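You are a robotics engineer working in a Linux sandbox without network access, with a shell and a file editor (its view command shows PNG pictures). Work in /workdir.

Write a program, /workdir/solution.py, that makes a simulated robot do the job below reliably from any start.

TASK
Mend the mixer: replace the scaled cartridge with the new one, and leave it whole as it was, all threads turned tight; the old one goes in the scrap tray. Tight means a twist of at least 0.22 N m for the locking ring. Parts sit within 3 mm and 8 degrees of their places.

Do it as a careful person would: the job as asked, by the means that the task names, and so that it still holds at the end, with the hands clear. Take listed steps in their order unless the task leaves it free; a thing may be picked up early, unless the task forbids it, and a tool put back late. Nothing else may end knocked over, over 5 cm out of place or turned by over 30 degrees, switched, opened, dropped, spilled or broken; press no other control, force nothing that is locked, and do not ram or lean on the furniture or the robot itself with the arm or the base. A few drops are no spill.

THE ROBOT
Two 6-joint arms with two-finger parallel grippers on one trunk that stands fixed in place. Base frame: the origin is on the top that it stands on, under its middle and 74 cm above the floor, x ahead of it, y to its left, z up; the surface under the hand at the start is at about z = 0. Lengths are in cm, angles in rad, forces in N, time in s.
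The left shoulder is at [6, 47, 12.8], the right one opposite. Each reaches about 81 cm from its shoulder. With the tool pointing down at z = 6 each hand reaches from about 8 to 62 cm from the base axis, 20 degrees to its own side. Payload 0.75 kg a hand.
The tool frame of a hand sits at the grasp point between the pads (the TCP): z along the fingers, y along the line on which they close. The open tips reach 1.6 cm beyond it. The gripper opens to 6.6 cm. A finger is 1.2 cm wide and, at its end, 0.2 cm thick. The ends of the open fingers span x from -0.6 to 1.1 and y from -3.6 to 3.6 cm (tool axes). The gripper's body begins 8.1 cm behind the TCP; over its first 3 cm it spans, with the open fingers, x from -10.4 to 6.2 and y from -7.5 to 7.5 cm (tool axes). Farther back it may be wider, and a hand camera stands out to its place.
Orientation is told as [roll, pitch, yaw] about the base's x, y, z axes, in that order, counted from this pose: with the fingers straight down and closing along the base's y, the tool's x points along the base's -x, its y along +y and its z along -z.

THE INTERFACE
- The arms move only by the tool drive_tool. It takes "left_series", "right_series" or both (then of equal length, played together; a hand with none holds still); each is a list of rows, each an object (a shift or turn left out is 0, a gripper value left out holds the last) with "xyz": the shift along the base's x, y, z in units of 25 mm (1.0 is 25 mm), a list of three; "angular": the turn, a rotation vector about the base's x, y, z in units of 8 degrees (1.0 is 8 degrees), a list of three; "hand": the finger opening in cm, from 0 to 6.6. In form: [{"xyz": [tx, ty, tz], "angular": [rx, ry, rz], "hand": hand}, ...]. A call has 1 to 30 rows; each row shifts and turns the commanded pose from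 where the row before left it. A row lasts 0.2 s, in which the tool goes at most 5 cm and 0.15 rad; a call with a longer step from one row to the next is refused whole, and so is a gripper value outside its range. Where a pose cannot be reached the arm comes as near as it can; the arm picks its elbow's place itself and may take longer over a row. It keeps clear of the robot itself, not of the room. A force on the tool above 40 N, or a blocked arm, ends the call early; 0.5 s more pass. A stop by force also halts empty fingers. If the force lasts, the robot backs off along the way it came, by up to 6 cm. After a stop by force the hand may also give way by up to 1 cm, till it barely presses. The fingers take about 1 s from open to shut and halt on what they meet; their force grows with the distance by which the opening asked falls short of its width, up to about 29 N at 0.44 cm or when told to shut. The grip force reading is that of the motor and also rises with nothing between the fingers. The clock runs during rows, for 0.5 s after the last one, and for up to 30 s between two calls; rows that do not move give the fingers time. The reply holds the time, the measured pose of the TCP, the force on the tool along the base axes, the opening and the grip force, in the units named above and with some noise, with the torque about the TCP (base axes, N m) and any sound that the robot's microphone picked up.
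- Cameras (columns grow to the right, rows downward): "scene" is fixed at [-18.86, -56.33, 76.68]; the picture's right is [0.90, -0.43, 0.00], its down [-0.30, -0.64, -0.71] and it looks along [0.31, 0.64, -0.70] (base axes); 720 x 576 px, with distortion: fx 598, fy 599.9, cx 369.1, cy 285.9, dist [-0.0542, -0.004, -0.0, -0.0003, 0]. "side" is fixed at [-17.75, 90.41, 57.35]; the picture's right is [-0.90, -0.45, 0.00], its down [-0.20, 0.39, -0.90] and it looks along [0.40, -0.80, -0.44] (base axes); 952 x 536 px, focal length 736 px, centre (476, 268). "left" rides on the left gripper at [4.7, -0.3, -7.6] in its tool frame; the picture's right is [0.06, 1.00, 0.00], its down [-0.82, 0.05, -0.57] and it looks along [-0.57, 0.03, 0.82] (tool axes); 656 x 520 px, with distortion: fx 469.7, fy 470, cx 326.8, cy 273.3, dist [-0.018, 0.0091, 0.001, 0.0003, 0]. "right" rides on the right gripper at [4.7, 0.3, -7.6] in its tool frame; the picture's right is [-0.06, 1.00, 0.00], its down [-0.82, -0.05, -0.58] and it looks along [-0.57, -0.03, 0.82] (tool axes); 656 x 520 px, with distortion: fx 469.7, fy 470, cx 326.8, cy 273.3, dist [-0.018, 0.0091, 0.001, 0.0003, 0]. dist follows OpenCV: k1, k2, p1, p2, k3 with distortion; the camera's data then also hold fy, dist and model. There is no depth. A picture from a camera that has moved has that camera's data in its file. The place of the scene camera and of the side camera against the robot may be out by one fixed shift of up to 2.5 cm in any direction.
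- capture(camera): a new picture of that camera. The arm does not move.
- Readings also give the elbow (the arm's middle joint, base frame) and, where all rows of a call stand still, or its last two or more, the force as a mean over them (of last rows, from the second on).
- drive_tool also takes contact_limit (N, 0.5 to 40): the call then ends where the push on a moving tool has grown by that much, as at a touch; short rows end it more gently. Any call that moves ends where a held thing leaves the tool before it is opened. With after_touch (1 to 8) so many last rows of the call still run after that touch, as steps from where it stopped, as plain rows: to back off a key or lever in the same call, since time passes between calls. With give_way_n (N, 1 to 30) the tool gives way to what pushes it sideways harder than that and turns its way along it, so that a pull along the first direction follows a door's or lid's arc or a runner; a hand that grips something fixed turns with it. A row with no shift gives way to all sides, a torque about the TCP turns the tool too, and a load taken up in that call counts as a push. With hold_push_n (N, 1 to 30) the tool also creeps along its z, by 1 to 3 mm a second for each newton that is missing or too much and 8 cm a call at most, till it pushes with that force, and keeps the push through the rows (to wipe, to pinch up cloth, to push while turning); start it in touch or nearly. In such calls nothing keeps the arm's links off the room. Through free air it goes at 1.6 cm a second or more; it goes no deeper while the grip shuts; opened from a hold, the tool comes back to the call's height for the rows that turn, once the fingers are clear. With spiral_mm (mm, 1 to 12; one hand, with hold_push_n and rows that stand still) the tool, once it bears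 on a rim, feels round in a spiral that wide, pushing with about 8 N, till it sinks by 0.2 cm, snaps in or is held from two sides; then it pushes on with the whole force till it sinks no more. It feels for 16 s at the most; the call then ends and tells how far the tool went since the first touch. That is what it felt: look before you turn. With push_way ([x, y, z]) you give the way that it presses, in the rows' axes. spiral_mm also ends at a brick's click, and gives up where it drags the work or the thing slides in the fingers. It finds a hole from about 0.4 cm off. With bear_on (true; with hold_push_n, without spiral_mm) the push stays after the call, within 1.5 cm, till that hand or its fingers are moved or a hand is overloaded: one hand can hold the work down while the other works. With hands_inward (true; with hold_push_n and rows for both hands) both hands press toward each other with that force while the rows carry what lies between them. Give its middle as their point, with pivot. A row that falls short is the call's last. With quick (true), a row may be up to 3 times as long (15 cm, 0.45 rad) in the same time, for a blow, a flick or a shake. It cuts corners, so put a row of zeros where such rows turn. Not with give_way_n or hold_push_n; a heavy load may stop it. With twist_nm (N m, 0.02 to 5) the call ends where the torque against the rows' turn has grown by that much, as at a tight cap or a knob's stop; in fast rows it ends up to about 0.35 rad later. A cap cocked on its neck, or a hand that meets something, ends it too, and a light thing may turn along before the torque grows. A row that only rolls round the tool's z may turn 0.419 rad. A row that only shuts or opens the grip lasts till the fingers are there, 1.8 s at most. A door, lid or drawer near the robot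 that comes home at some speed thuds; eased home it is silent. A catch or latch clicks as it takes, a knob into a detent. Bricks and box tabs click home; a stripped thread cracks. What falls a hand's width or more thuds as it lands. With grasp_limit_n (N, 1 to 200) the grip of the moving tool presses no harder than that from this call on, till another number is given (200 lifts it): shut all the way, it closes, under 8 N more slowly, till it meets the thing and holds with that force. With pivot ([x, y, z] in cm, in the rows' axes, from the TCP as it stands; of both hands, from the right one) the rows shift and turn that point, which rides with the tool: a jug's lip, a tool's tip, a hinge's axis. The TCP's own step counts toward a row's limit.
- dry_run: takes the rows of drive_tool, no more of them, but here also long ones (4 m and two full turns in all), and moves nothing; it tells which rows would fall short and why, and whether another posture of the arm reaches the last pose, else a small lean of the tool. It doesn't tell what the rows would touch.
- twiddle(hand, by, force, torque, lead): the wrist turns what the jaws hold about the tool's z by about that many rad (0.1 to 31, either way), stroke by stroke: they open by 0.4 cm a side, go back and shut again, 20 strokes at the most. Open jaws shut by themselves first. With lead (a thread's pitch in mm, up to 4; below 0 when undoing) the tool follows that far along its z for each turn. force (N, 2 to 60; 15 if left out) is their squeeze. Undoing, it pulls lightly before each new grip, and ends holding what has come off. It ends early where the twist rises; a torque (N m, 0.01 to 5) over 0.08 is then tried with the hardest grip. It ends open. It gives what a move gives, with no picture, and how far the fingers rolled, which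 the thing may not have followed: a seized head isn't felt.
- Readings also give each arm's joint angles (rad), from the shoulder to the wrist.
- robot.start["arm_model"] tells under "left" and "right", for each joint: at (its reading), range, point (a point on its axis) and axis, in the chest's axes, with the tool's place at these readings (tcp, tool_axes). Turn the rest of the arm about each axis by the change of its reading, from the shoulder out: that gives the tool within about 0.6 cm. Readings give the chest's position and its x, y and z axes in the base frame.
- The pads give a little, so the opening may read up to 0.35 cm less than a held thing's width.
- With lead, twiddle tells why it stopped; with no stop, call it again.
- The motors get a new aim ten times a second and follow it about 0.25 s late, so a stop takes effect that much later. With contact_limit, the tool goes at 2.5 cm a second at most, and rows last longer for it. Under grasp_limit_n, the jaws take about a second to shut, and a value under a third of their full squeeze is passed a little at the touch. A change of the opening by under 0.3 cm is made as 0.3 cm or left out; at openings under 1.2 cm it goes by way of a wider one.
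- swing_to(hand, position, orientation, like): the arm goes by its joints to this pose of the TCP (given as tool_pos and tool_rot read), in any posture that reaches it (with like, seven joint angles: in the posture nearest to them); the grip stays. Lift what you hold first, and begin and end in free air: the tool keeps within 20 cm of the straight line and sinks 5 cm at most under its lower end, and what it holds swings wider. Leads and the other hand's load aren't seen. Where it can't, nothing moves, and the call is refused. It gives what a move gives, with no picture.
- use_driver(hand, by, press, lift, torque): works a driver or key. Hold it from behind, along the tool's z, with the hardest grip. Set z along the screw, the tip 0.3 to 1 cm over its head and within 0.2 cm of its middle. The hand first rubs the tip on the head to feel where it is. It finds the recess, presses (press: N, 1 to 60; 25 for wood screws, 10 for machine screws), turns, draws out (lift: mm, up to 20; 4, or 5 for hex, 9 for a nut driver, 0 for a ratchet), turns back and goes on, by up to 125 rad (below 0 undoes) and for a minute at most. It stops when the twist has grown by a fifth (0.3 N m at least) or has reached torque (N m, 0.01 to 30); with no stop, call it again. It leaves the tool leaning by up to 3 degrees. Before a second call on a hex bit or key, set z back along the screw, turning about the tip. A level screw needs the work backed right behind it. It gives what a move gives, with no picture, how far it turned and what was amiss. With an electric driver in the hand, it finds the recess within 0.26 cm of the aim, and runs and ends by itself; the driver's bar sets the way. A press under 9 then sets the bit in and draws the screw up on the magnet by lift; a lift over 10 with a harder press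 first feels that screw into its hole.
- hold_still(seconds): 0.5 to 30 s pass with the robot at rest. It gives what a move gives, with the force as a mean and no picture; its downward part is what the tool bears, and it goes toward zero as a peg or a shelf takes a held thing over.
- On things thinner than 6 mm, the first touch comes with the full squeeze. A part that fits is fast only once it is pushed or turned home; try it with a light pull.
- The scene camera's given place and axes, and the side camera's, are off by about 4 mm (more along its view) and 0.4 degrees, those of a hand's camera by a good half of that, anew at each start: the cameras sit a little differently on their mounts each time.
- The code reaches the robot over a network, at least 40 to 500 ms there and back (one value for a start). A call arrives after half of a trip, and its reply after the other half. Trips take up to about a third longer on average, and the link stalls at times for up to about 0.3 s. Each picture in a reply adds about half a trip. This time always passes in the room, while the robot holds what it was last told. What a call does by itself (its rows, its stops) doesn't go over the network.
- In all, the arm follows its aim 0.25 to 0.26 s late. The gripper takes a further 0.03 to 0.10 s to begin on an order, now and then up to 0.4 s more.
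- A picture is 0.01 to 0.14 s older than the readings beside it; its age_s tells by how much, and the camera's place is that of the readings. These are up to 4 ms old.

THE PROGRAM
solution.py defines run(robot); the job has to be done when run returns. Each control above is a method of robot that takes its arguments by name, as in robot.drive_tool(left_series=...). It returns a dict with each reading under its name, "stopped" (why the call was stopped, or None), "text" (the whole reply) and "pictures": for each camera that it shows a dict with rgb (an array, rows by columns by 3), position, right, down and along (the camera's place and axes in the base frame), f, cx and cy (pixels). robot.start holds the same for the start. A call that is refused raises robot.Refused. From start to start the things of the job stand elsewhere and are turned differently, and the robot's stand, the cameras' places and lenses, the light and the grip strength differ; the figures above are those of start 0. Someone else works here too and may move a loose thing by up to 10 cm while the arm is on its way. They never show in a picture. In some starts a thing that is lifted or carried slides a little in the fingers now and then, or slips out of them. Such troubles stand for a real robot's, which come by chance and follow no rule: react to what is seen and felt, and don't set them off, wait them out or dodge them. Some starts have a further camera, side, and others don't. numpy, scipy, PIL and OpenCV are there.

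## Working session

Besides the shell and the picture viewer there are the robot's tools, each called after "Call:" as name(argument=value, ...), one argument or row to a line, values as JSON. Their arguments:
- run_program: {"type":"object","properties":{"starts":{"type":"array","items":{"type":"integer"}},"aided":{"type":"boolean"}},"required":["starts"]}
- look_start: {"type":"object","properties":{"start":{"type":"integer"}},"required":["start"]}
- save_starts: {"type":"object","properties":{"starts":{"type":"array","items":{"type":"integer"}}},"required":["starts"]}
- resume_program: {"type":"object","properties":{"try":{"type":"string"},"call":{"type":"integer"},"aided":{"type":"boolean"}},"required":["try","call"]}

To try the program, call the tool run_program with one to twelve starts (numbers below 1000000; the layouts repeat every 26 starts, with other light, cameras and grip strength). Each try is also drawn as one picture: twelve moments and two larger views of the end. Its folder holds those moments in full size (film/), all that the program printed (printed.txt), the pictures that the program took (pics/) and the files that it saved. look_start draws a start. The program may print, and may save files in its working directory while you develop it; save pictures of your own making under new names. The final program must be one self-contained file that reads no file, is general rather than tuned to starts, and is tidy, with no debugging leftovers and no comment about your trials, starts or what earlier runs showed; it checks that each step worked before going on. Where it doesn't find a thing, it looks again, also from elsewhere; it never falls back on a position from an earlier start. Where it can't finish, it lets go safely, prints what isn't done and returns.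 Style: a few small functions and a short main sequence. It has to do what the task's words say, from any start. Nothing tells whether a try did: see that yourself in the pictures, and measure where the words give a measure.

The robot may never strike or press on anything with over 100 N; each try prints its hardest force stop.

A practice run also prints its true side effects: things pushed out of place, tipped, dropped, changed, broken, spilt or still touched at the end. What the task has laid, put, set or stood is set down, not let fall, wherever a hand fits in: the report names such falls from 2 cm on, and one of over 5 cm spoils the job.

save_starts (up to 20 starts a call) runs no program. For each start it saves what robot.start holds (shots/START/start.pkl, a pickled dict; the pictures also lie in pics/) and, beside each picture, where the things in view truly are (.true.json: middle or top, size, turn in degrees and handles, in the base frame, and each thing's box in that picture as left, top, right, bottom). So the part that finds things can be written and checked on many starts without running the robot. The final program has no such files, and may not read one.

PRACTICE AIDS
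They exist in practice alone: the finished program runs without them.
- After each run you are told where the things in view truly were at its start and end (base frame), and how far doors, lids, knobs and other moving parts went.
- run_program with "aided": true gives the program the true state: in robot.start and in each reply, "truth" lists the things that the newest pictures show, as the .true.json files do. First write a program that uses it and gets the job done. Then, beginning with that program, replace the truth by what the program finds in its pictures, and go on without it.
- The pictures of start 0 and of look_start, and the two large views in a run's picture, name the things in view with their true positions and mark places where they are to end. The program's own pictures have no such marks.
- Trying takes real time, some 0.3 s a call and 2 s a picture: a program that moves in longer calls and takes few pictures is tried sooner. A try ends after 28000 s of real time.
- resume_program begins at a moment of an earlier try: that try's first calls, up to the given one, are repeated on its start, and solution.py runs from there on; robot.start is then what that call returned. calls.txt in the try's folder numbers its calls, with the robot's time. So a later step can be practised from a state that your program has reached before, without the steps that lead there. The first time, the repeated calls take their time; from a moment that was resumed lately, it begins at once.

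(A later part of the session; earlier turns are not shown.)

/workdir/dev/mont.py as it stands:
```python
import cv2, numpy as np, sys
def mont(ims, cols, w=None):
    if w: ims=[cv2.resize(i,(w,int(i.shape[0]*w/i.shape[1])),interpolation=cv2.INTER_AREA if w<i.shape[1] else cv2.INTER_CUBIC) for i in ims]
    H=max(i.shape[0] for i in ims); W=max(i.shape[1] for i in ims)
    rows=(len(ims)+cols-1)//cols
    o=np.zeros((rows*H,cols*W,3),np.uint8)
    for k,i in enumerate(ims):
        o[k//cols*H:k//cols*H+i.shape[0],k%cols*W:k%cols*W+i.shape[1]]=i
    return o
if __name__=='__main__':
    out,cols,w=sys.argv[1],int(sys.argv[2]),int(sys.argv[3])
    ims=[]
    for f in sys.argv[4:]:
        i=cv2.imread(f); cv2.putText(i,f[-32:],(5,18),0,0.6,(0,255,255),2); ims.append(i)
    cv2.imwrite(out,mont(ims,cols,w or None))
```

View /workdir/out/a.png

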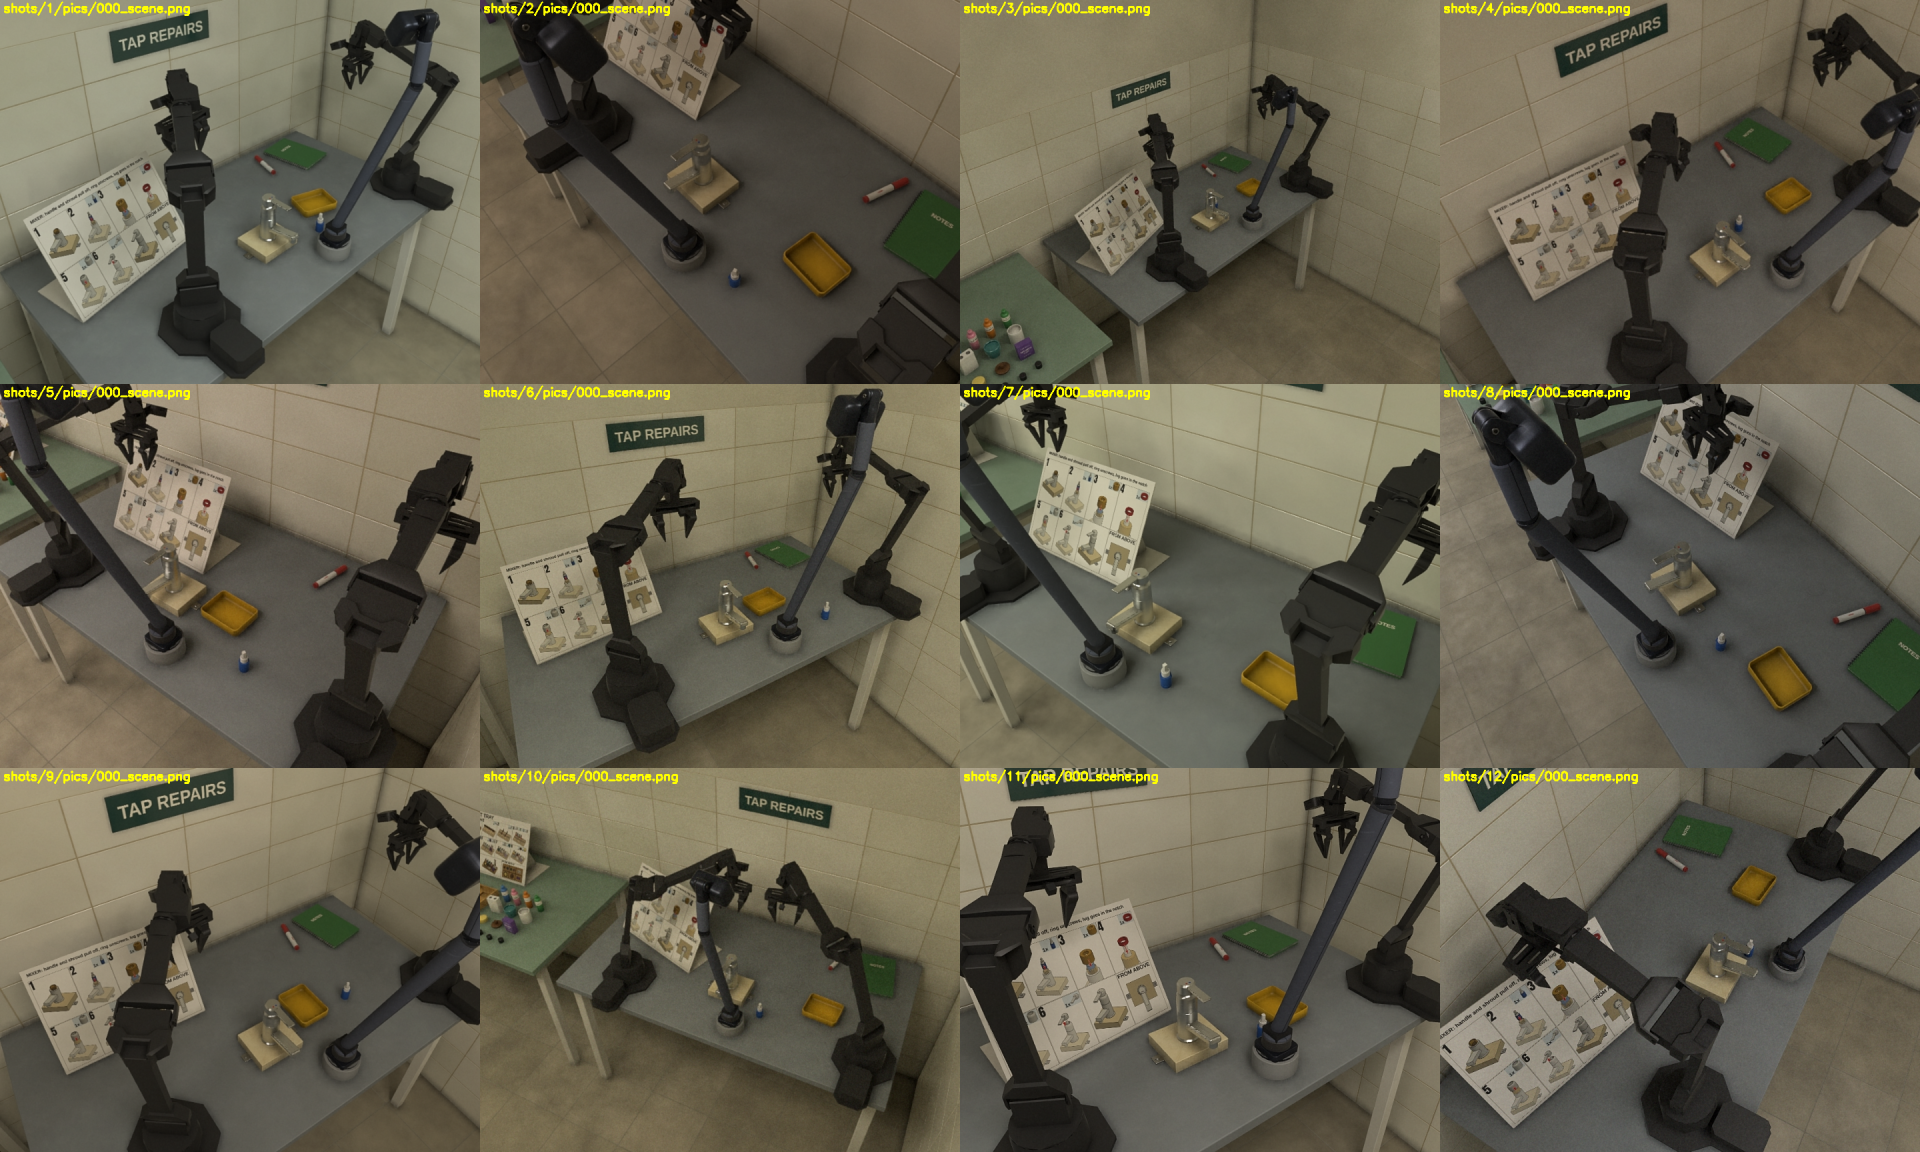

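View /workdir/out/c.png

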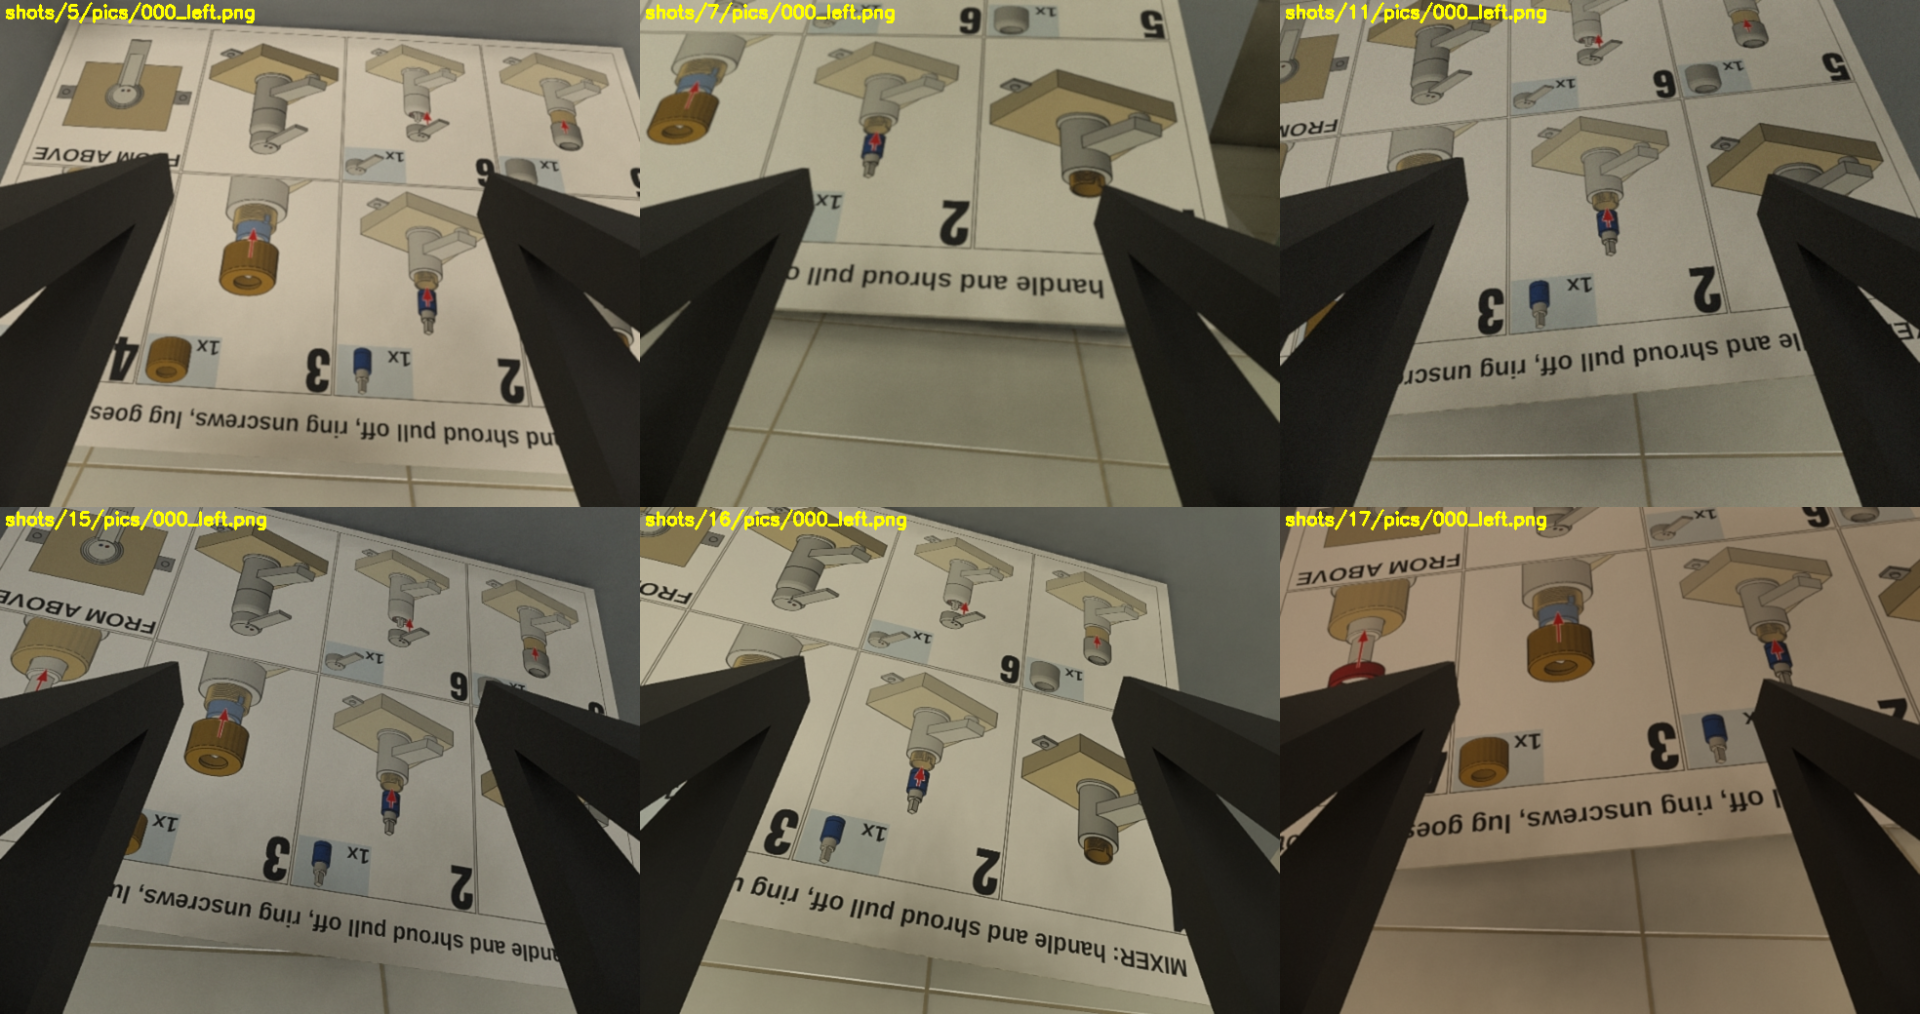

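```bash
cd /workdir; python3 -c "
import json,pickle
for s in range(20):
    d=pickle.load(open(f'shots/{s}/start.pkl','rb'))
    T={}
    for c in ['scene','side','left','right']:
        try:
            for o in json.load(open(f'shots/{s}/pics/000_{c}.true.json'))['things']: T[o['name']]=o
        except Exception as e: pass
    g=lambda n:(T[n].get('centre',T[n].get('top'))[:2],T[n]['yaw']) if n in T else None
    print(s,'mix',g('mixer shroud'),'new',g('new cartridge'),'tray',g('scrap'),'leaf',g('mixer leaflet'),'pen',g('marker pen'), set(T)-{'mixer shroud','new cartridge','scrap','mixer leaflet','marker pen','notebook','scrap tray','mixer handle'})
"
cat > solution.py <<'E'
import numpy as np, os, sys, time
from scipy.spatial.transform import Rotation as Rot
R0=np.diag([-1.,1,-1])
def pose(r,h): return np.array(r[h+'_tool_pos']), Rot.from_euler('xyz',r[h+'_tool_rot']).as_matrix()@R0
def ori(roll,pitch,yaw): return Rot.from_euler('xyz',[roll,pitch,yaw],degrees=True).as_matrix()@R0
class Arm:
    def __init__(s,robot,h):
        s.robot,s.h=robot,h; s.p,s.R=pose(robot.start,h)
    def go(s,p,R,step=3,**k):
        p=np.array(p,float); d=p-s.p; w=Rot.from_matrix(R@s.R.T).as_rotvec()
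        n=int(max(1,np.ceil(np.linalg.norm(d)/step),np.ceil(np.linalg.norm(w)/0.13)))
        rows=[dict(xyz=list(d/n/2.5),angular=list(np.degrees(w)/n/8))]*n
        r=s.robot.drive_tool(**{s.h+'_series':rows},**k)
        s.p,s.R=p,R
        q,Q=pose(r,s.h)
        print('go',p,'err',np.round(q-p,2),np.round(np.degrees(Rot.from_matrix(Q@R.T).as_rotvec()),2),r['stopped'],r['t'],r[s.h+'_wrist_force'],list(r['pictures']))
        return r
def run(robot):
    print(os.getcwd(),os.path.exists('/workdir/dev/mont.py'),[m for m in dir(robot) if m[0]!='_'])
    L=Arm(robot,'left');R=Arm(robot,'right')
    r=L.go([22,38,30],ori(0,-10,0)); print(r['text'])
    r=robot.capture(camera='left'); print(r['text']); print(r.keys())
    for y in (48,38,28):
        L.go([29,y,24],ori(0,-20,0)); robot.capture(camera='left')
    L.go([22,25,30],ori(0,0,-90)); robot.capture(camera='left')
    L.go([16,17,26],ori(0,0,-90)); robot.capture(camera='left')
    L.go([16,7,26],ori(0,0,-90)); robot.capture(camera='left')
    L.go([16,7,21],ori(0,0,-90)); robot.capture(camera='left')
    R.go([22,-20,20],ori(0,0,90)); robot.capture(camera='right')
    R.go([23,-10,10],ori(0,0,90)); robot.capture(camera='right')
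    robot.capture(camera='scene')
E
```

```text
0 mix ([16.0, 7.0], -90.0) new ([23.8, -2.8], -170.0) tray ([11.6, -23.1], 97.0) leaf ([46.0, 37.6], -86.0) pen ([49.0, -26.0], -15.0) set()
1 mix ([16.0, 12.0], -90.0) new ([9.3, -5.0], 5.0) tray ([19.0, -13.9], -108.0) leaf ([40.0, 49.9], -79.0) pen None set()
2 mix ([16.0, 12.0], -90.0) new ([3.5, -13.3], -155.0) tray ([20.0, -23.0], -94.0) leaf ([36.4, 51.8], -85.0) pen None set()
3 mix ([16.0, 12.0], -90.0) new ([21.6, 2.6], -23.0) tray ([20.0, -23.0], -94.0) leaf ([33.6, 51.7], -73.0) pen None set()
4 mix ([16.0, 12.0], -90.0) new ([21.3, -1.1], -79.0) tray ([20.0, -23.0], -94.0) leaf ([48.2, 40.4], -94.0) pen None set()
5 mix ([16.0, 12.0], -90.0) new ([7.1, -19.3], 154.0) tray ([18.6, -5.9], 87.0) leaf ([37.1, 32.0], -91.0) pen None set()
6 mix ([16.0, 12.0], -90.0) new ([3.0, -19.9], 148.0) tray ([20.2, -6.6], -85.0) leaf ([41.3, 49.0], -83.0) pen None set()
7 mix ([16.0, 2.0], -90.0) new ([5.8, -13.6], 79.0) tray ([20.0, -33.0], -94.0) leaf ([32.1, 36.9], -88.0) pen ([49.0, -31.0], -15.0) set()
8 mix ([16.0, 12.0], -90.0) new ([13.8, -8.0], -165.0) tray ([20.0, -23.0], -94.0) leaf ([43.4, 40.3], -79.0) pen None set()
9 mix ([16.0, 12.0], -90.0) new ([17.2, -18.0], 53.0) tray ([21.0, -3.9], 179.0) leaf ([46.7, 42.1], -92.0) pen None set()
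10 mix ([16.0, 7.0], -90.0) new ([8.8, -7.7], -23.0) tray ([20.0, -28.0], -94.0) leaf ([32.4, 43.0], -108.0) pen ([49.0, -26.0], -15.0) set()
11 mix ([16.0, 12.0], -90.0) new ([8.6, -4.1], -19.0) tray ([14.3, -13.7], 3.0) leaf ([36.8, 30.1], -82.0) pen None set()
12 mix ([16.0, 12.0], -90.0) new ([11.2, 0.9], 14.0) tray ([20.0, -23.0], -94.0) leaf ([41.7, 48.4], -105.0) pen None set()
13 mix ([16.0, 12.0], -90.0) new ([1.8, 14.9], -48.0) tray ([15.3, -13.2], -127.0) leaf ([39.9, 37.9], -110.0) pen None set()
14 mix ([16.0, 12.0], -90.0) new ([17.7, -10.1], 38.0) tray ([20.0, -23.0], -94.0) leaf ([33.1, 43.2], -77.0) pen None set()
15 mix ([16.0, 12.0], -90.0) new ([15.4, -0.5], -81.0) tray ([11.7, -19.2], -170.0) leaf ([40.3, 32.8], -99.0) pen None set()
16 mix ([16.0, 12.0], -90.0) new ([22.4, 1.9], 105.0) tray ([14.2, -12.1], -65.0) leaf ([37.0, 32.3], -95.0) pen None set()
17 mix ([16.0, 12.0], -90.0) new ([18.6, -1.6], 25.0) tray ([15.5, -16.5], 168.0) leaf ([35.8, 37.3], -80.0) pen None set()
18 mix ([16.0, 12.0], -90.0) new ([5.2, 7.9], -2.0) tray ([20.0, -23.0], -94.0) leaf ([43.9, 39.5], -83.0) pen None set()
19 mix ([16.0, 2.0], -90.0) new ([18.2, -10.5], -121.0) tray ([17.4, -23.9], 103.0) leaf ([35.2, 41.2], -80.0) pen ([49.0, -31.0], -15.0) set()
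```

Call:
run_program(
  starts=[0],
  aided=true,
)

```text
start 0: the program ran to its end; ended at 20 s after 21 calls; force stops 0; side effects: none; picture: runs/002_start0/film.png
truly, at the start (base frame, cm): new cartridge middle [23.8, -2.8, 3.3], turned -170.0 degrees; mixer shroud middle [16.0, 7.0, 13.0], turned -90.0 degrees; mixer handle middle [13.0, 7.0, 16.5], turned -90.0 degrees; scrap top [11.6, -23.1, 0.4], turned 97.0 degrees; mixer leaflet middle [46.0, 37.6, 13.3], turned -86.0 degrees; scrap tray middle [11.6, -23.1, 1.4], turned 97.0 degrees; marker pen middle [49.0, -26.0, 0.9], turned -15.0 degrees
truly, at the end (base frame, cm): new cartridge middle [23.8, -2.8, 3.3], turned -170.0 degrees; mixer shroud middle [16.0, 7.0, 13.0], turned -90.0 degrees; mixer handle middle [13.0, 7.0, 16.5], turned -90.0 degrees; scrap top [11.6, -23.1, 0.4], turned 97.0 degrees; scrap tray middle [11.6, -23.1, 1.4], turned 97.0 degrees; marker pen middle [49.0, -26.0, 0.9], turned -15.0 degrees; notebook middle [47.0, -41.0, 0.7], turned -82.0 degrees; mixer leaflet middle [46.0, 37.6, 13.3], turned -86.0 degrees
/workdir/runs/002_start0 True ['Refused', 'start']
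go [22. 38. 30.] err [-0.12 -0.15  0.52] [-0.79 -0.03 -0.02] None 2.0 [0.7, -4.4, 5.0] []
t: 2.0
left_tool_pos: [21.88, 37.85, 30.52]
left_tool_rot: [-0.014, -0.175, 0.002]
left_wrist_force: [0.7, -4.4, 5.0]
left_torque: [-0.04, 0.11, 0.1]
left_gripper_width: 6.61
left_grip_force: 0.0
left_joint angles: [0.621, -0.639, 0.0, 1.878, -0.091, 1.751, 0.597]
left_elbow: [-4.7, 54.59, 40.39]
right_tool_pos: [26.92, -10.27, 31.54]
right_tool_rot: [-0.014, 0.012, 0.008]
right_wrist_force: [2.0, 3.2, 2.8]
right_torque: [0.04, -0.06, -0.02]
right_gripper_width: 6.61
right_grip_force: 0.1
right_joint angles: [1.051, 0.325, 0.0, 0.829, 0.003, 2.005, 1.044]
right_elbow: [13.59, -33.8, 39.31]
left joints allow a turn about the tool's z of: [3.665, -2.443]
chest position: [0.0, 0.01, 12.81]
chest axes: [[1.0, 0.0, 0.0], [0.0, 1.0, 0.0], [0.0, 0.0, 1.0]]
taken
dict_keys(['stopped', 'text', 'taken', 'truth', 'pictures'])
go [29. 48. 24.] err [-0.24  0.03  0.64] [-0.54 -0.17 -0.31] None 3.8 [0.3, -2.1, 3.2] []
go [29. 38. 24.] err [-0.51  0.33 -0.1 ] [-0.49  0.52 -0.17] None 5.3 [-3.3, 3.5, -5.1] []
go [29. 28. 24.] err [-0.34  0.54 -0.09] [ 0.    0.4  -0.11] None 6.9 [-1.9, 4.7, -4.4] []
go [22. 25. 30.] err [-0.05  0.33 -0.01] [0.27 1.61 1.08] None 10.3 [-3.5, 4.7, -5.4] []
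go [16. 17. 26.] err [0.03 0.37 0.33] [ 0.29  1.2  -0.01] None 11.9 [-0.7, 3.2, -0.2] []
go [16.  7. 26.] err [ 0.04  0.42 -0.14] [ 0.69  1.2  -0.  ] None 13.4 [-1.7, 9.1, -5.7] []
go [16.  7. 21.] err [ 0.15  0.04 -0.23] [0.91 1.32 0.17] None 14.6 [3.2, -7.9, 2.3] []
go [ 22. -20.  20.] err [-0.23  0.05  0.19] [-0.69  1.72  0.  ] None 18.0 [3.3, 6.5, 2.6] []
go [ 23. -10.  10.] err [-0.22 -0.98  0.09] [-0.92  1.66 -0.  ] None 19.8 [-2.2, -7.0, -0.9] []
```

```bash
cd /workdir; ls -R runs/002_start0; cat runs/002_start0/calls.txt | cut -c1-200 | head -8; cat runs/002_start0/pics/*left.json | head -c 600; python3 dev/mont.py out/a.png 3 0 runs/002_start0/pics/*_left.png runs/002_start0/pics/*_right.png
```

```text
runs/002_start0:
calls.txt
film
film.png
pics
printed.txt
solution.py

runs/002_start0/film:
00_0s.png
01_0s.png
02_5s.png
03_5s.png
04_10s.png
05_10s.png
06_18s.png
07_18s.png
08_20s.png
09_20s.png
10_20s.png
11_20s.png

runs/002_start0/pics:
000_left.json
000_left.png
000_right.json
000_right.png
000_scene.json
000_scene.png
000_side.json
000_side.png
002_left.json
002_left.png
004_left.json
004_left.png
007_left.json
007_left.png
009_left.json
009_left.png
011_left.json
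011_left.png
014_left.json
014_left.png
016_left.json
016_left.png
018_left.json
018_left.png
021_right.json
021_right.png
023_right.json
023_right.png
024_scene.json
024_scene.png
1 2.0 s drive_tool
2 2.1 s capture
3 3.8 s drive_tool
4 3.9 s capture
5 5.3 s drive_tool
6 5.4 s capture
7 6.9 s drive_tool
8 7.0 s capture
{"position": [24.64, 19.54, 39.23], "right": [-0.0576, 0.9982, 0.017], "down": [0.8243, 0.0379, 0.565], "along": [0.5634, 0.0466, -0.8249], "f": 469.7, "cx": 326.8, "cy": 273.3, "fy": 470.0, "dist": [-0.018, 0.0091, 0.001, 0.0003, 0], "model": "radial", "age_s": 0.036}{"position": [15.87, 37.61, 37.1], "right": [-0.0579, 0.998, -0.0233], "down": [0.7034, 0.0574, 0.7086], "along": [0.7085, 0.0247, -0.7054], "f": 469.7, "cx": 326.8, "cy": 273.3, "fy": 470.0, "dist": [-0.018, 0.0091, 0.001, 0.0003, 0], "model": "radial", "age_s": 0.037}{"position": [21.75, 47.73, 30.05], "right": [-0.0524, 0.998,
```

View /workdir/out/a.png

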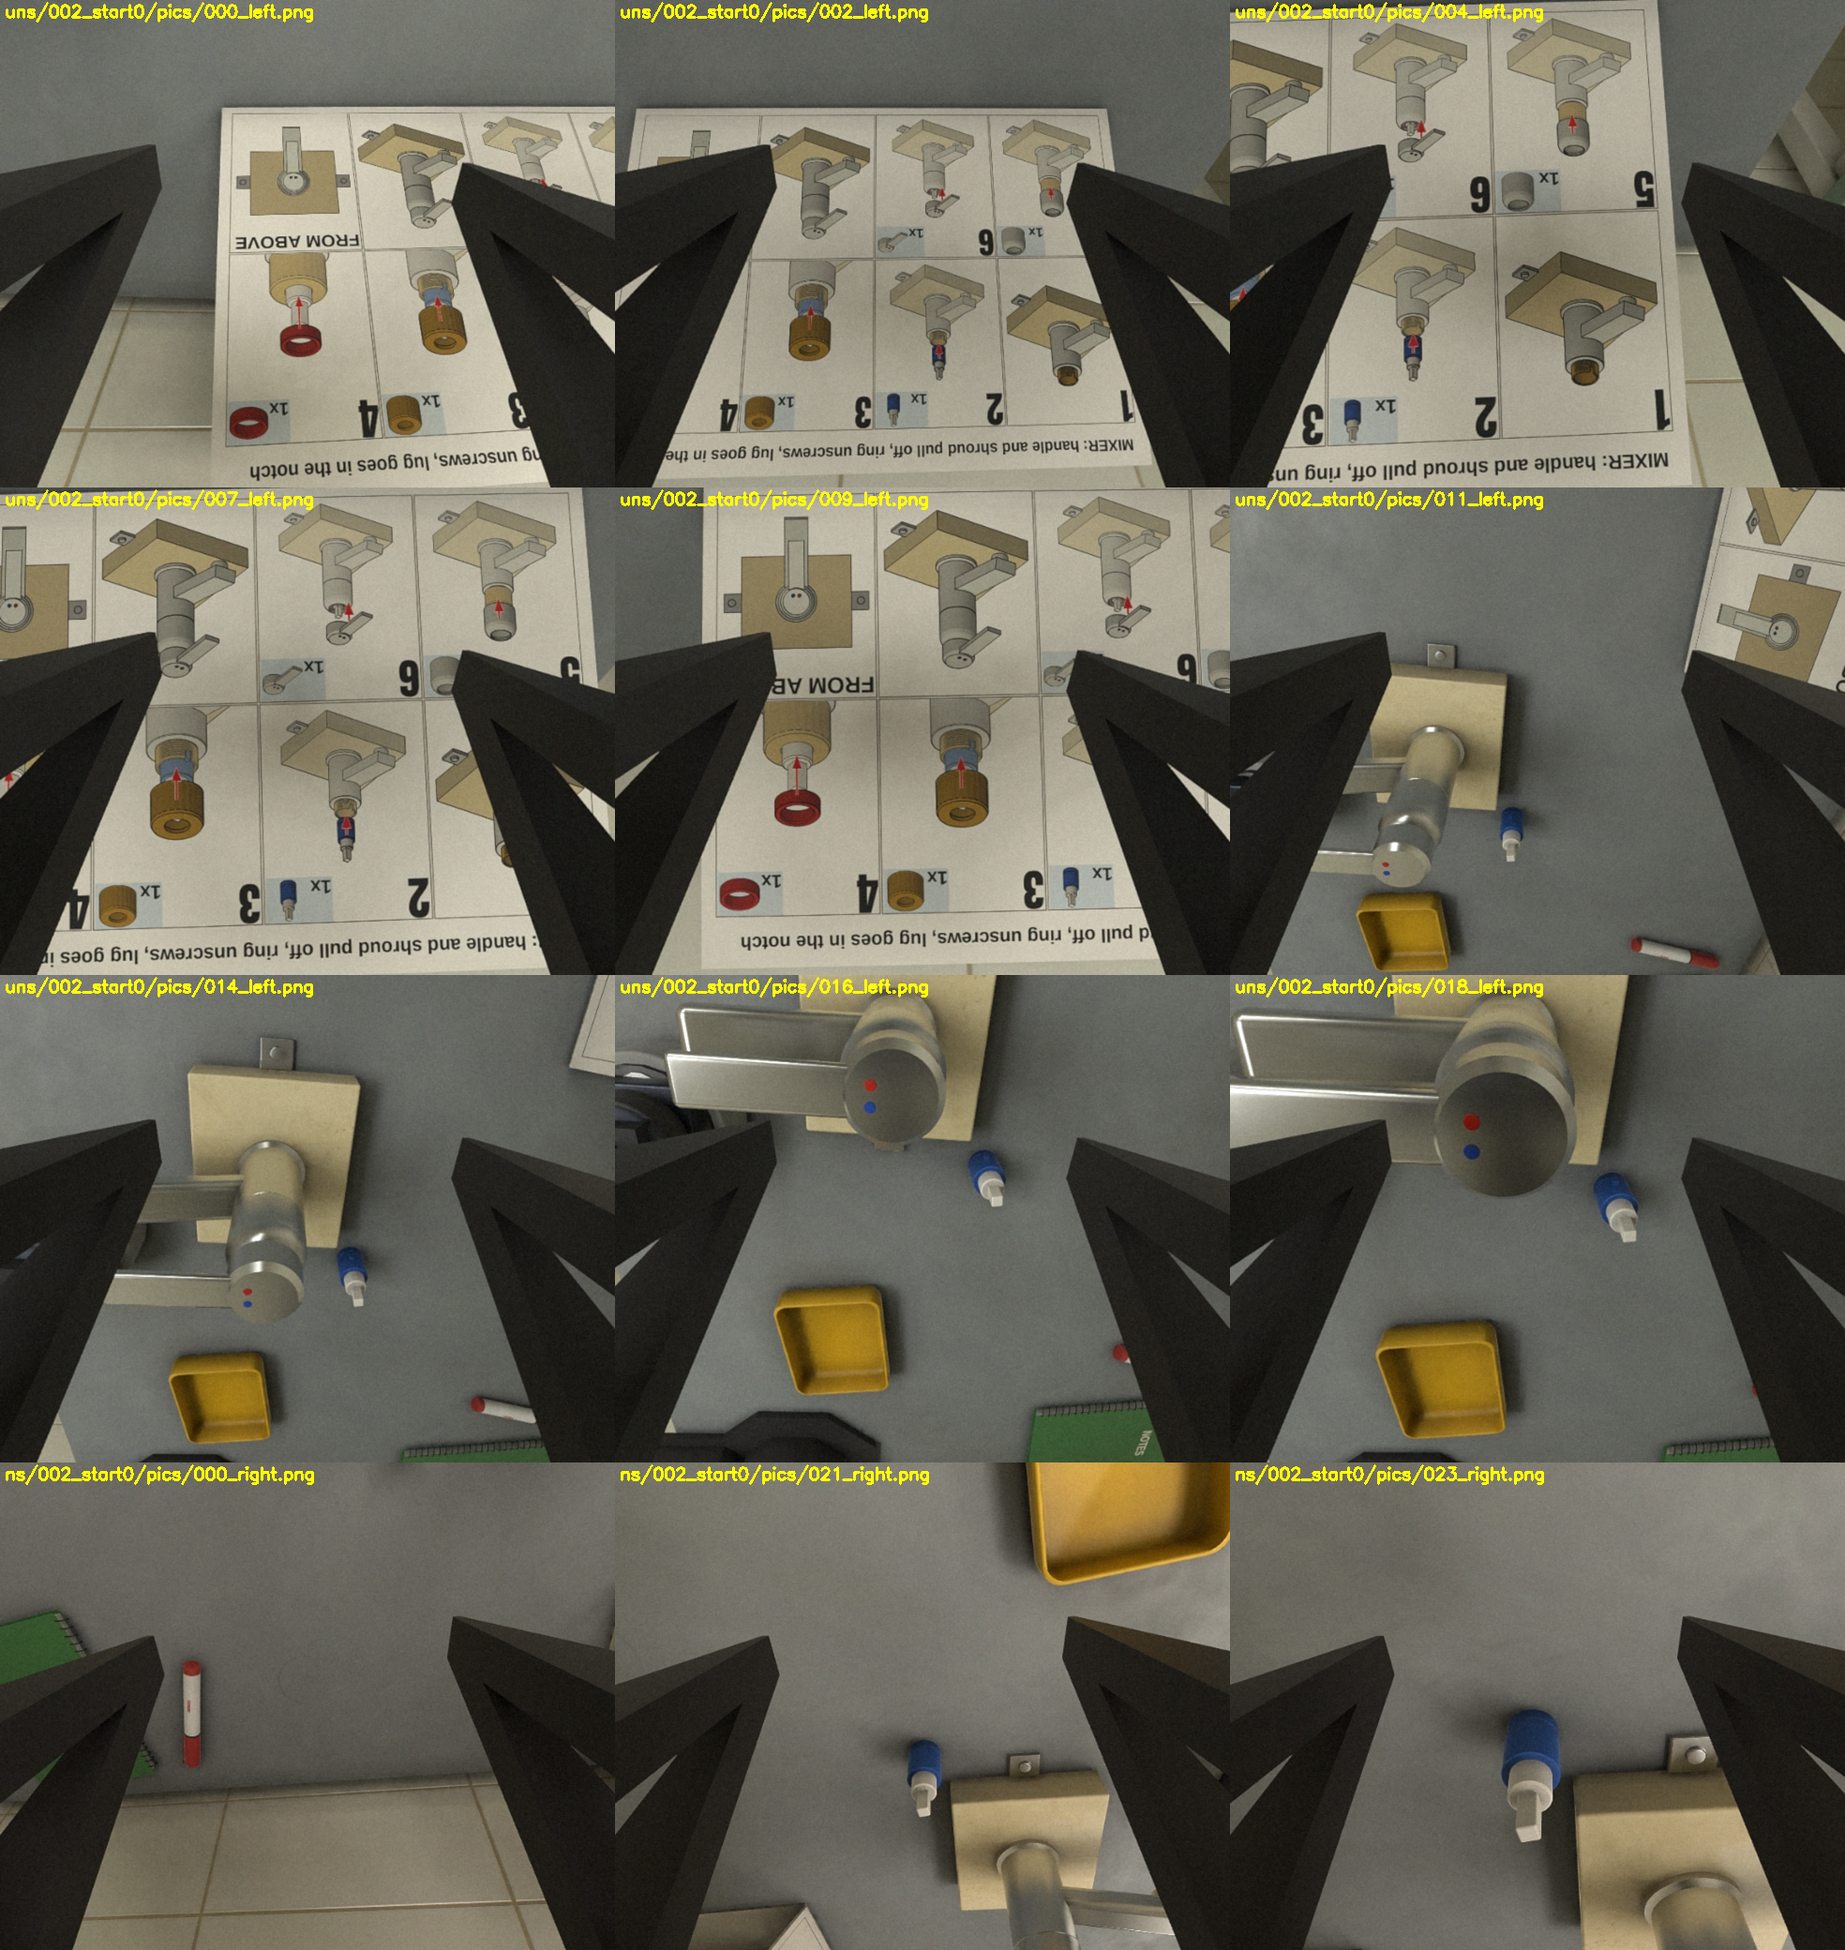

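```bash
cd /workdir; df -h . | tail -1; cat > dev/lib.py <<'E'
import numpy as np, os, sys, time, pickle
from scipy.spatial.transform import Rotation as Rot
np.set_printoptions(precision=2,suppress=True,linewidth=170)
R0=np.diag([-1.,1,-1])
def pose(r,h): return np.array(r[h+'_tool_pos']), Rot.from_euler('xyz',r[h+'_tool_rot']).as_matrix()@R0
def ori(roll,pitch,yaw): return Rot.from_euler('xyz',[roll,pitch,0],degrees=True).as_matrix()@Rot.from_euler('z',yaw,degrees=True).as_matrix()@R0
def rv(R): return np.degrees(Rot.from_matrix(R).as_rotvec())
LOG=[]
STATE={}
def save(robot): pickle.dump(dict(start=robot.start,log=LOG),open('log.pkl','wb'))
def snap(robot,cam,tag=''):
    r=robot.capture(camera=cam)
    LOG.append(dict(tag=tag,cam=cam,pic=r['pictures'][cam],read=STATE.get('last',robot.start),truth=r.get('truth')))
    return r['pictures'][cam]
def show(r,h,tag=''):
    STATE['last']=r
    q,Q=pose(r,h)
    print(f"[{tag}] t={r['t']} p={q} rot={np.degrees(r[h+'_tool_rot'])} F={r[h+'_wrist_force']} T={r[h+'_torque']} w={r[h+'_gripper_width']} g={r[h+'_grip_force']} stop={r['stopped']}", {k:v for k,v in r.items() if not k.startswith(('left_','right_','chest')) and k not in('t','text','stopped','pictures','truth','arm_model') and 'allow' not in k})
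    return r
class Arm:
    def __init__(s,robot,h):
        s.robot,s.h=robot,h; s.p,s.R=pose(robot.start,h); s.quiet=False
    def rows(s,rows,tag='',**k):
        r=s.robot.drive_tool(**{s.h+'_series':rows},**k)
        STATE['last']=r
        if not s.quiet: show(r,s.h,tag)
        return r
    def go(s,p,R=None,step=3,hand=None,tag='go',**k):
        R=s.R if R is None else R
        p=np.array(p,float); d=p-s.p; w=Rot.from_matrix(R@s.R.T).as_rotvec()
        n=int(max(1,np.ceil(np.linalg.norm(d)/step),np.ceil(np.linalg.norm(w)/0.13)))
        row=dict(xyz=list(d/n/2.5),angular=list(np.degrees(w)/n/8))
        if hand is not None: row['hand']=hand
        r=s.rows([row]*n,tag=f'{tag} {p}',**k)
        s.p,s.R=p,R
        return r
    def grip(s,w,**k): return s.rows([dict(hand=w)],tag='grip',**k)
E
cat > solution.py <<'E'
import sys; sys.path.insert(0,'/workdir/dev')
from lib import *
def run(robot):
    T={o['name']:o for o in (robot.start['truth']['things'] if isinstance(robot.start['truth'],dict) else robot.start['truth'])}
    M=np.array(T['mixer shroud']['centre'][:2]+[0]); print(M)
    L=Arm(robot,'left'); L.quiet=True
    R=Arm(robot,'right'); R.quiet=True
    R.go([25,-35,31],ori(0,0,0))
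    rng=np.random.default_rng(1)
    L.go([20,20,33],ori(0,0,0))
    for yaw in (0,-30,-60,-90,-120,-150,-90,-45,0,30,60):
        for k in range(4):
            Rm=ori(*rng.uniform(-4,4,2),yaw)
            z=rng.uniform(21,30)
            p=M+[0,0,z]+Rm[:,0]*rng.uniform(2,8)*[1,1,0]+np.r_[rng.uniform(-2,2,2),0]
            L.go(p,Rm); snap(robot,'left')
    save(robot)
    print(LOG[0]['truth'])
E
```

```text
/dev/vda        252G  1.5G   80G   2% /
```

Call:
run_program(
  starts=[0,2,8],
  aided=true,
)

```text
start 0: the program ran to its end; ended at 65 s after 90 calls; force stops 0; side effects: none; picture: runs/003_start0/film.png
truly, at the start (base frame, cm): new cartridge middle [23.8, -2.8, 3.3], turned -170.0 degrees; mixer shroud middle [16.0, 7.0, 13.0], turned -90.0 degrees; mixer handle middle [13.0, 7.0, 16.5], turned -90.0 degrees; scrap top [11.6, -23.1, 0.4], turned 97.0 degrees; mixer leaflet middle [46.0, 37.6, 13.3], turned -86.0 degrees; scrap tray middle [11.6, -23.1, 1.4], turned 97.0 degrees; marker pen middle [49.0, -26.0, 0.9], turned -15.0 degrees
truly, at the end (base frame, cm): new cartridge middle [23.8, -2.8, 3.3], turned -170.0 degrees; mixer shroud middle [16.0, 7.0, 13.0], turned -90.0 degrees; mixer handle middle [13.0, 7.0, 16.5], turned -90.0 degrees; scrap top [11.6, -23.1, 0.4], turned 97.0 degrees; scrap tray middle [11.6, -23.1, 1.4], turned 97.0 degrees; notebook middle [47.0, -41.0, 0.7], turned -82.0 degrees; marker pen middle [49.0, -26.0, 0.9], turned -15.0 degrees
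[16.  7.  0.]
[{'name': 'new cartridge', 'centre': [23.8, -2.8, 3.3], 'size': [2.5, 2.8, 6.6], 'yaw': -170.0, 'tilt': 0, 'foot_top_z': [0.0, 6.6]}, {'name': 'mixer shroud', 'centre': [16.0, 7.0, 13.0], 'size': [4.6, 4.6, 4.4], 'yaw': -90.0, 'tilt': 0, 'foot_top_z': [10.8, 15.2]}, {'name': 'mixer handle', 'centre': [13.0, 7.0, 16.5], 'size': [4.0, 10.0, 2.3], 'yaw': -90.0, 'tilt': 0, 'foot_top_z': [15.3, 17.6]}, {'name': 'scrap', 'top': [11.6, -23.1, 0.4], 'size': [12.4, 9.4], 'yaw': 97.0}, {'name': 'scrap tray', 'centre': [11.6, -23.1, 1.4], 'size': [13.0, 10.0, 2.8], 'yaw': 97.0, 'tilt': 0, 'foot_top_z': [0.0, 2.8]}, {'name': 'notebook', 'centre': [47.0, -41.0, 0.7], 'size': [15.5, 21.0, 1.3], 'yaw': -82.0, 'tilt': 0, 'foot_top_z': [0.0, 1.3]}, {'name': 'marker pen', 'centre': [49.0, -26.0, 0.9], 'size': [13.5, 2.0, 1.8], 'yaw': -15.0, 'tilt': 0, 'foot_top_z': [0.0, 1.8]}]

start 2: the program ran to its end; ended at 60 s after 90 calls; force stops 0; side effects: none; picture: runs/003_start2/film.png
truly, at the start (base frame, cm): new cartridge middle [3.5, -13.3, 3.3], turned -155.0 degrees; mixer shroud middle [16.0, 12.0, 13.0], turned -90.0 degrees; mixer handle middle [13.0, 12.0, 16.5], turned -90.0 degrees; scrap top [20.0, -23.0, 0.4], turned -94.0 degrees; notebook middle [47.0, -36.0, 0.7], turned -82.0 degrees; mixer leaflet middle [36.4, 51.8, 13.3], turned -85.0 degrees; scrap tray middle [20.0, -23.0, 1.4], turned -94.0 degrees
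truly, at the end (base frame, cm): new cartridge middle [3.5, -13.3, 3.3], turned -155.0 degrees; mixer shroud middle [16.0, 12.0, 13.0], turned -90.0 degrees; mixer handle middle [13.0, 12.0, 16.5], turned -90.0 degrees; scrap top [20.0, -23.0, 0.4], turned -94.0 degrees; scrap tray middle [20.0, -23.0, 1.4], turned -94.0 degrees; notebook middle [47.0, -36.0, 0.7], turned -82.0 degrees; marker pen middle [49.0, -21.0, 0.9], turned -15.0 degrees
[16. 12.  0.]
[{'name': 'new cartridge', 'centre': [3.5, -13.3, 3.3], 'size': [2.5, 2.8, 6.6], 'yaw': -155.0, 'tilt': 0, 'foot_top_z': [0.0, 6.6]}, {'name': 'mixer shroud', 'centre': [16.0, 12.0, 13.0], 'size': [4.6, 4.6, 4.4], 'yaw': -90.0, 'tilt': 0, 'foot_top_z': [10.8, 15.2]}, {'name': 'mixer handle', 'centre': [13.0, 12.0, 16.5], 'size': [4.0, 10.0, 2.3], 'yaw': -90.0, 'tilt': 0, 'foot_top_z': [15.3, 17.6]}, {'name': 'scrap', 'top': [20.0, -23.0, 0.4], 'size': [12.4, 9.4], 'yaw': -94.0}, {'name': 'scrap tray', 'centre': [20.0, -23.0, 1.4], 'size': [13.0, 10.0, 2.8], 'yaw': -94.0, 'tilt': 0, 'foot_top_z': [0.0, 2.8]}, {'name': 'notebook', 'centre': [47.0, -36.0, 0.7], 'size': [15.5, 21.0, 1.3], 'yaw': -82.0, 'tilt': 0, 'foot_top_z': [0.0, 1.3]}, {'name': 'marker pen', 'centre': [49.0, -21.0, 0.9], 'size': [13.5, 2.0, 1.8], 'yaw': -15.0, 'tilt': 0, 'foot_top_z': [0.0, 1.8]}]

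start 8: the program ran to its end; ended at 77 s after 90 calls; force stops 0; side effects: none; picture: runs/003_start8/film.png
truly, at the start (base frame, cm): new cartridge middle [13.8, -8.0, 3.3], turned -165.0 degrees; mixer shroud middle [16.0, 12.0, 13.0], turned -90.0 degrees; mixer handle middle [13.0, 12.0, 16.5], turned -90.0 degrees; scrap top [20.0, -23.0, 0.4], turned -94.0 degrees; mixer leaflet middle [43.4, 40.3, 13.3], turned -79.0 degrees; notebook middle [47.0, -36.0, 0.7], turned -82.0 degrees; scrap tray middle [20.0, -23.0, 1.4], turned -94.0 degrees
truly, at the end (base frame, cm): new cartridge middle [13.8, -8.0, 3.3], turned -165.0 degrees; mixer shroud middle [16.0, 12.0, 13.0], turned -90.0 degrees; mixer handle middle [13.0, 12.0, 16.5], turned -90.0 degrees; scrap top [20.0, -23.0, 0.4], turned -94.0 degrees; scrap tray middle [20.0, -23.0, 1.4], turned -94.0 degrees; notebook middle [47.0, -36.0, 0.7], turned -82.0 degrees; marker pen middle [49.0, -21.0, 0.9], turned -15.0 degrees
[16. 12.  0.]
[{'name': 'new cartridge', 'centre': [13.8, -8.0, 3.3], 'size': [2.5, 2.8, 6.6], 'yaw': -165.0, 'tilt': 0, 'foot_top_z': [0.0, 6.6]}, {'name': 'mixer shroud', 'centre': [16.0, 12.0, 13.0], 'size': [4.6, 4.6, 4.4], 'yaw': -90.0, 'tilt': 0, 'foot_top_z': [10.8, 15.2]}, {'name': 'mixer handle', 'centre': [13.0, 12.0, 16.5], 'size': [4.0, 10.0, 2.3], 'yaw': -90.0, 'tilt': 0, 'foot_top_z': [15.3, 17.6]}, {'name': 'scrap', 'top': [20.0, -23.0, 0.4], 'size': [12.4, 9.4], 'yaw': -94.0}, {'name': 'scrap tray', 'centre': [20.0, -23.0, 1.4], 'size': [13.0, 10.0, 2.8], 'yaw': -94.0, 'tilt': 0, 'foot_top_z': [0.0, 2.8]}, {'name': 'notebook', 'centre': [47.0, -36.0, 0.7], 'size': [15.5, 21.0, 1.3], 'yaw': -82.0, 'tilt': 0, 'foot_top_z': [0.0, 1.3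]}, {'name': 'marker pen', 'centre': [49.0, -21.0, 0.9], 'size': [13.5, 2.0, 1.8], 'yaw': -15.0, 'tilt': 0, 'foot_top_z': [0.0, 1.8]}]
```

```bash
cd /workdir; ls runs/003_start0; python3 - <<'E'
import pickle,cv2,sys
sys.path.insert(0,'dev')
from mont import mont
L=pickle.load(open('runs/003_start0/log.pkl','rb'))['log']
cv2.imwrite('out/a.png',mont([l['pic']['rgb'][...,::-1].copy() for l in L[::4]]+[L[2]['pic']['rgb'][...,::-1].copy()],4,480))
E
```

```text
calls.txt
film
film.png
log.pkl
pics
printed.txt
solution.py
```

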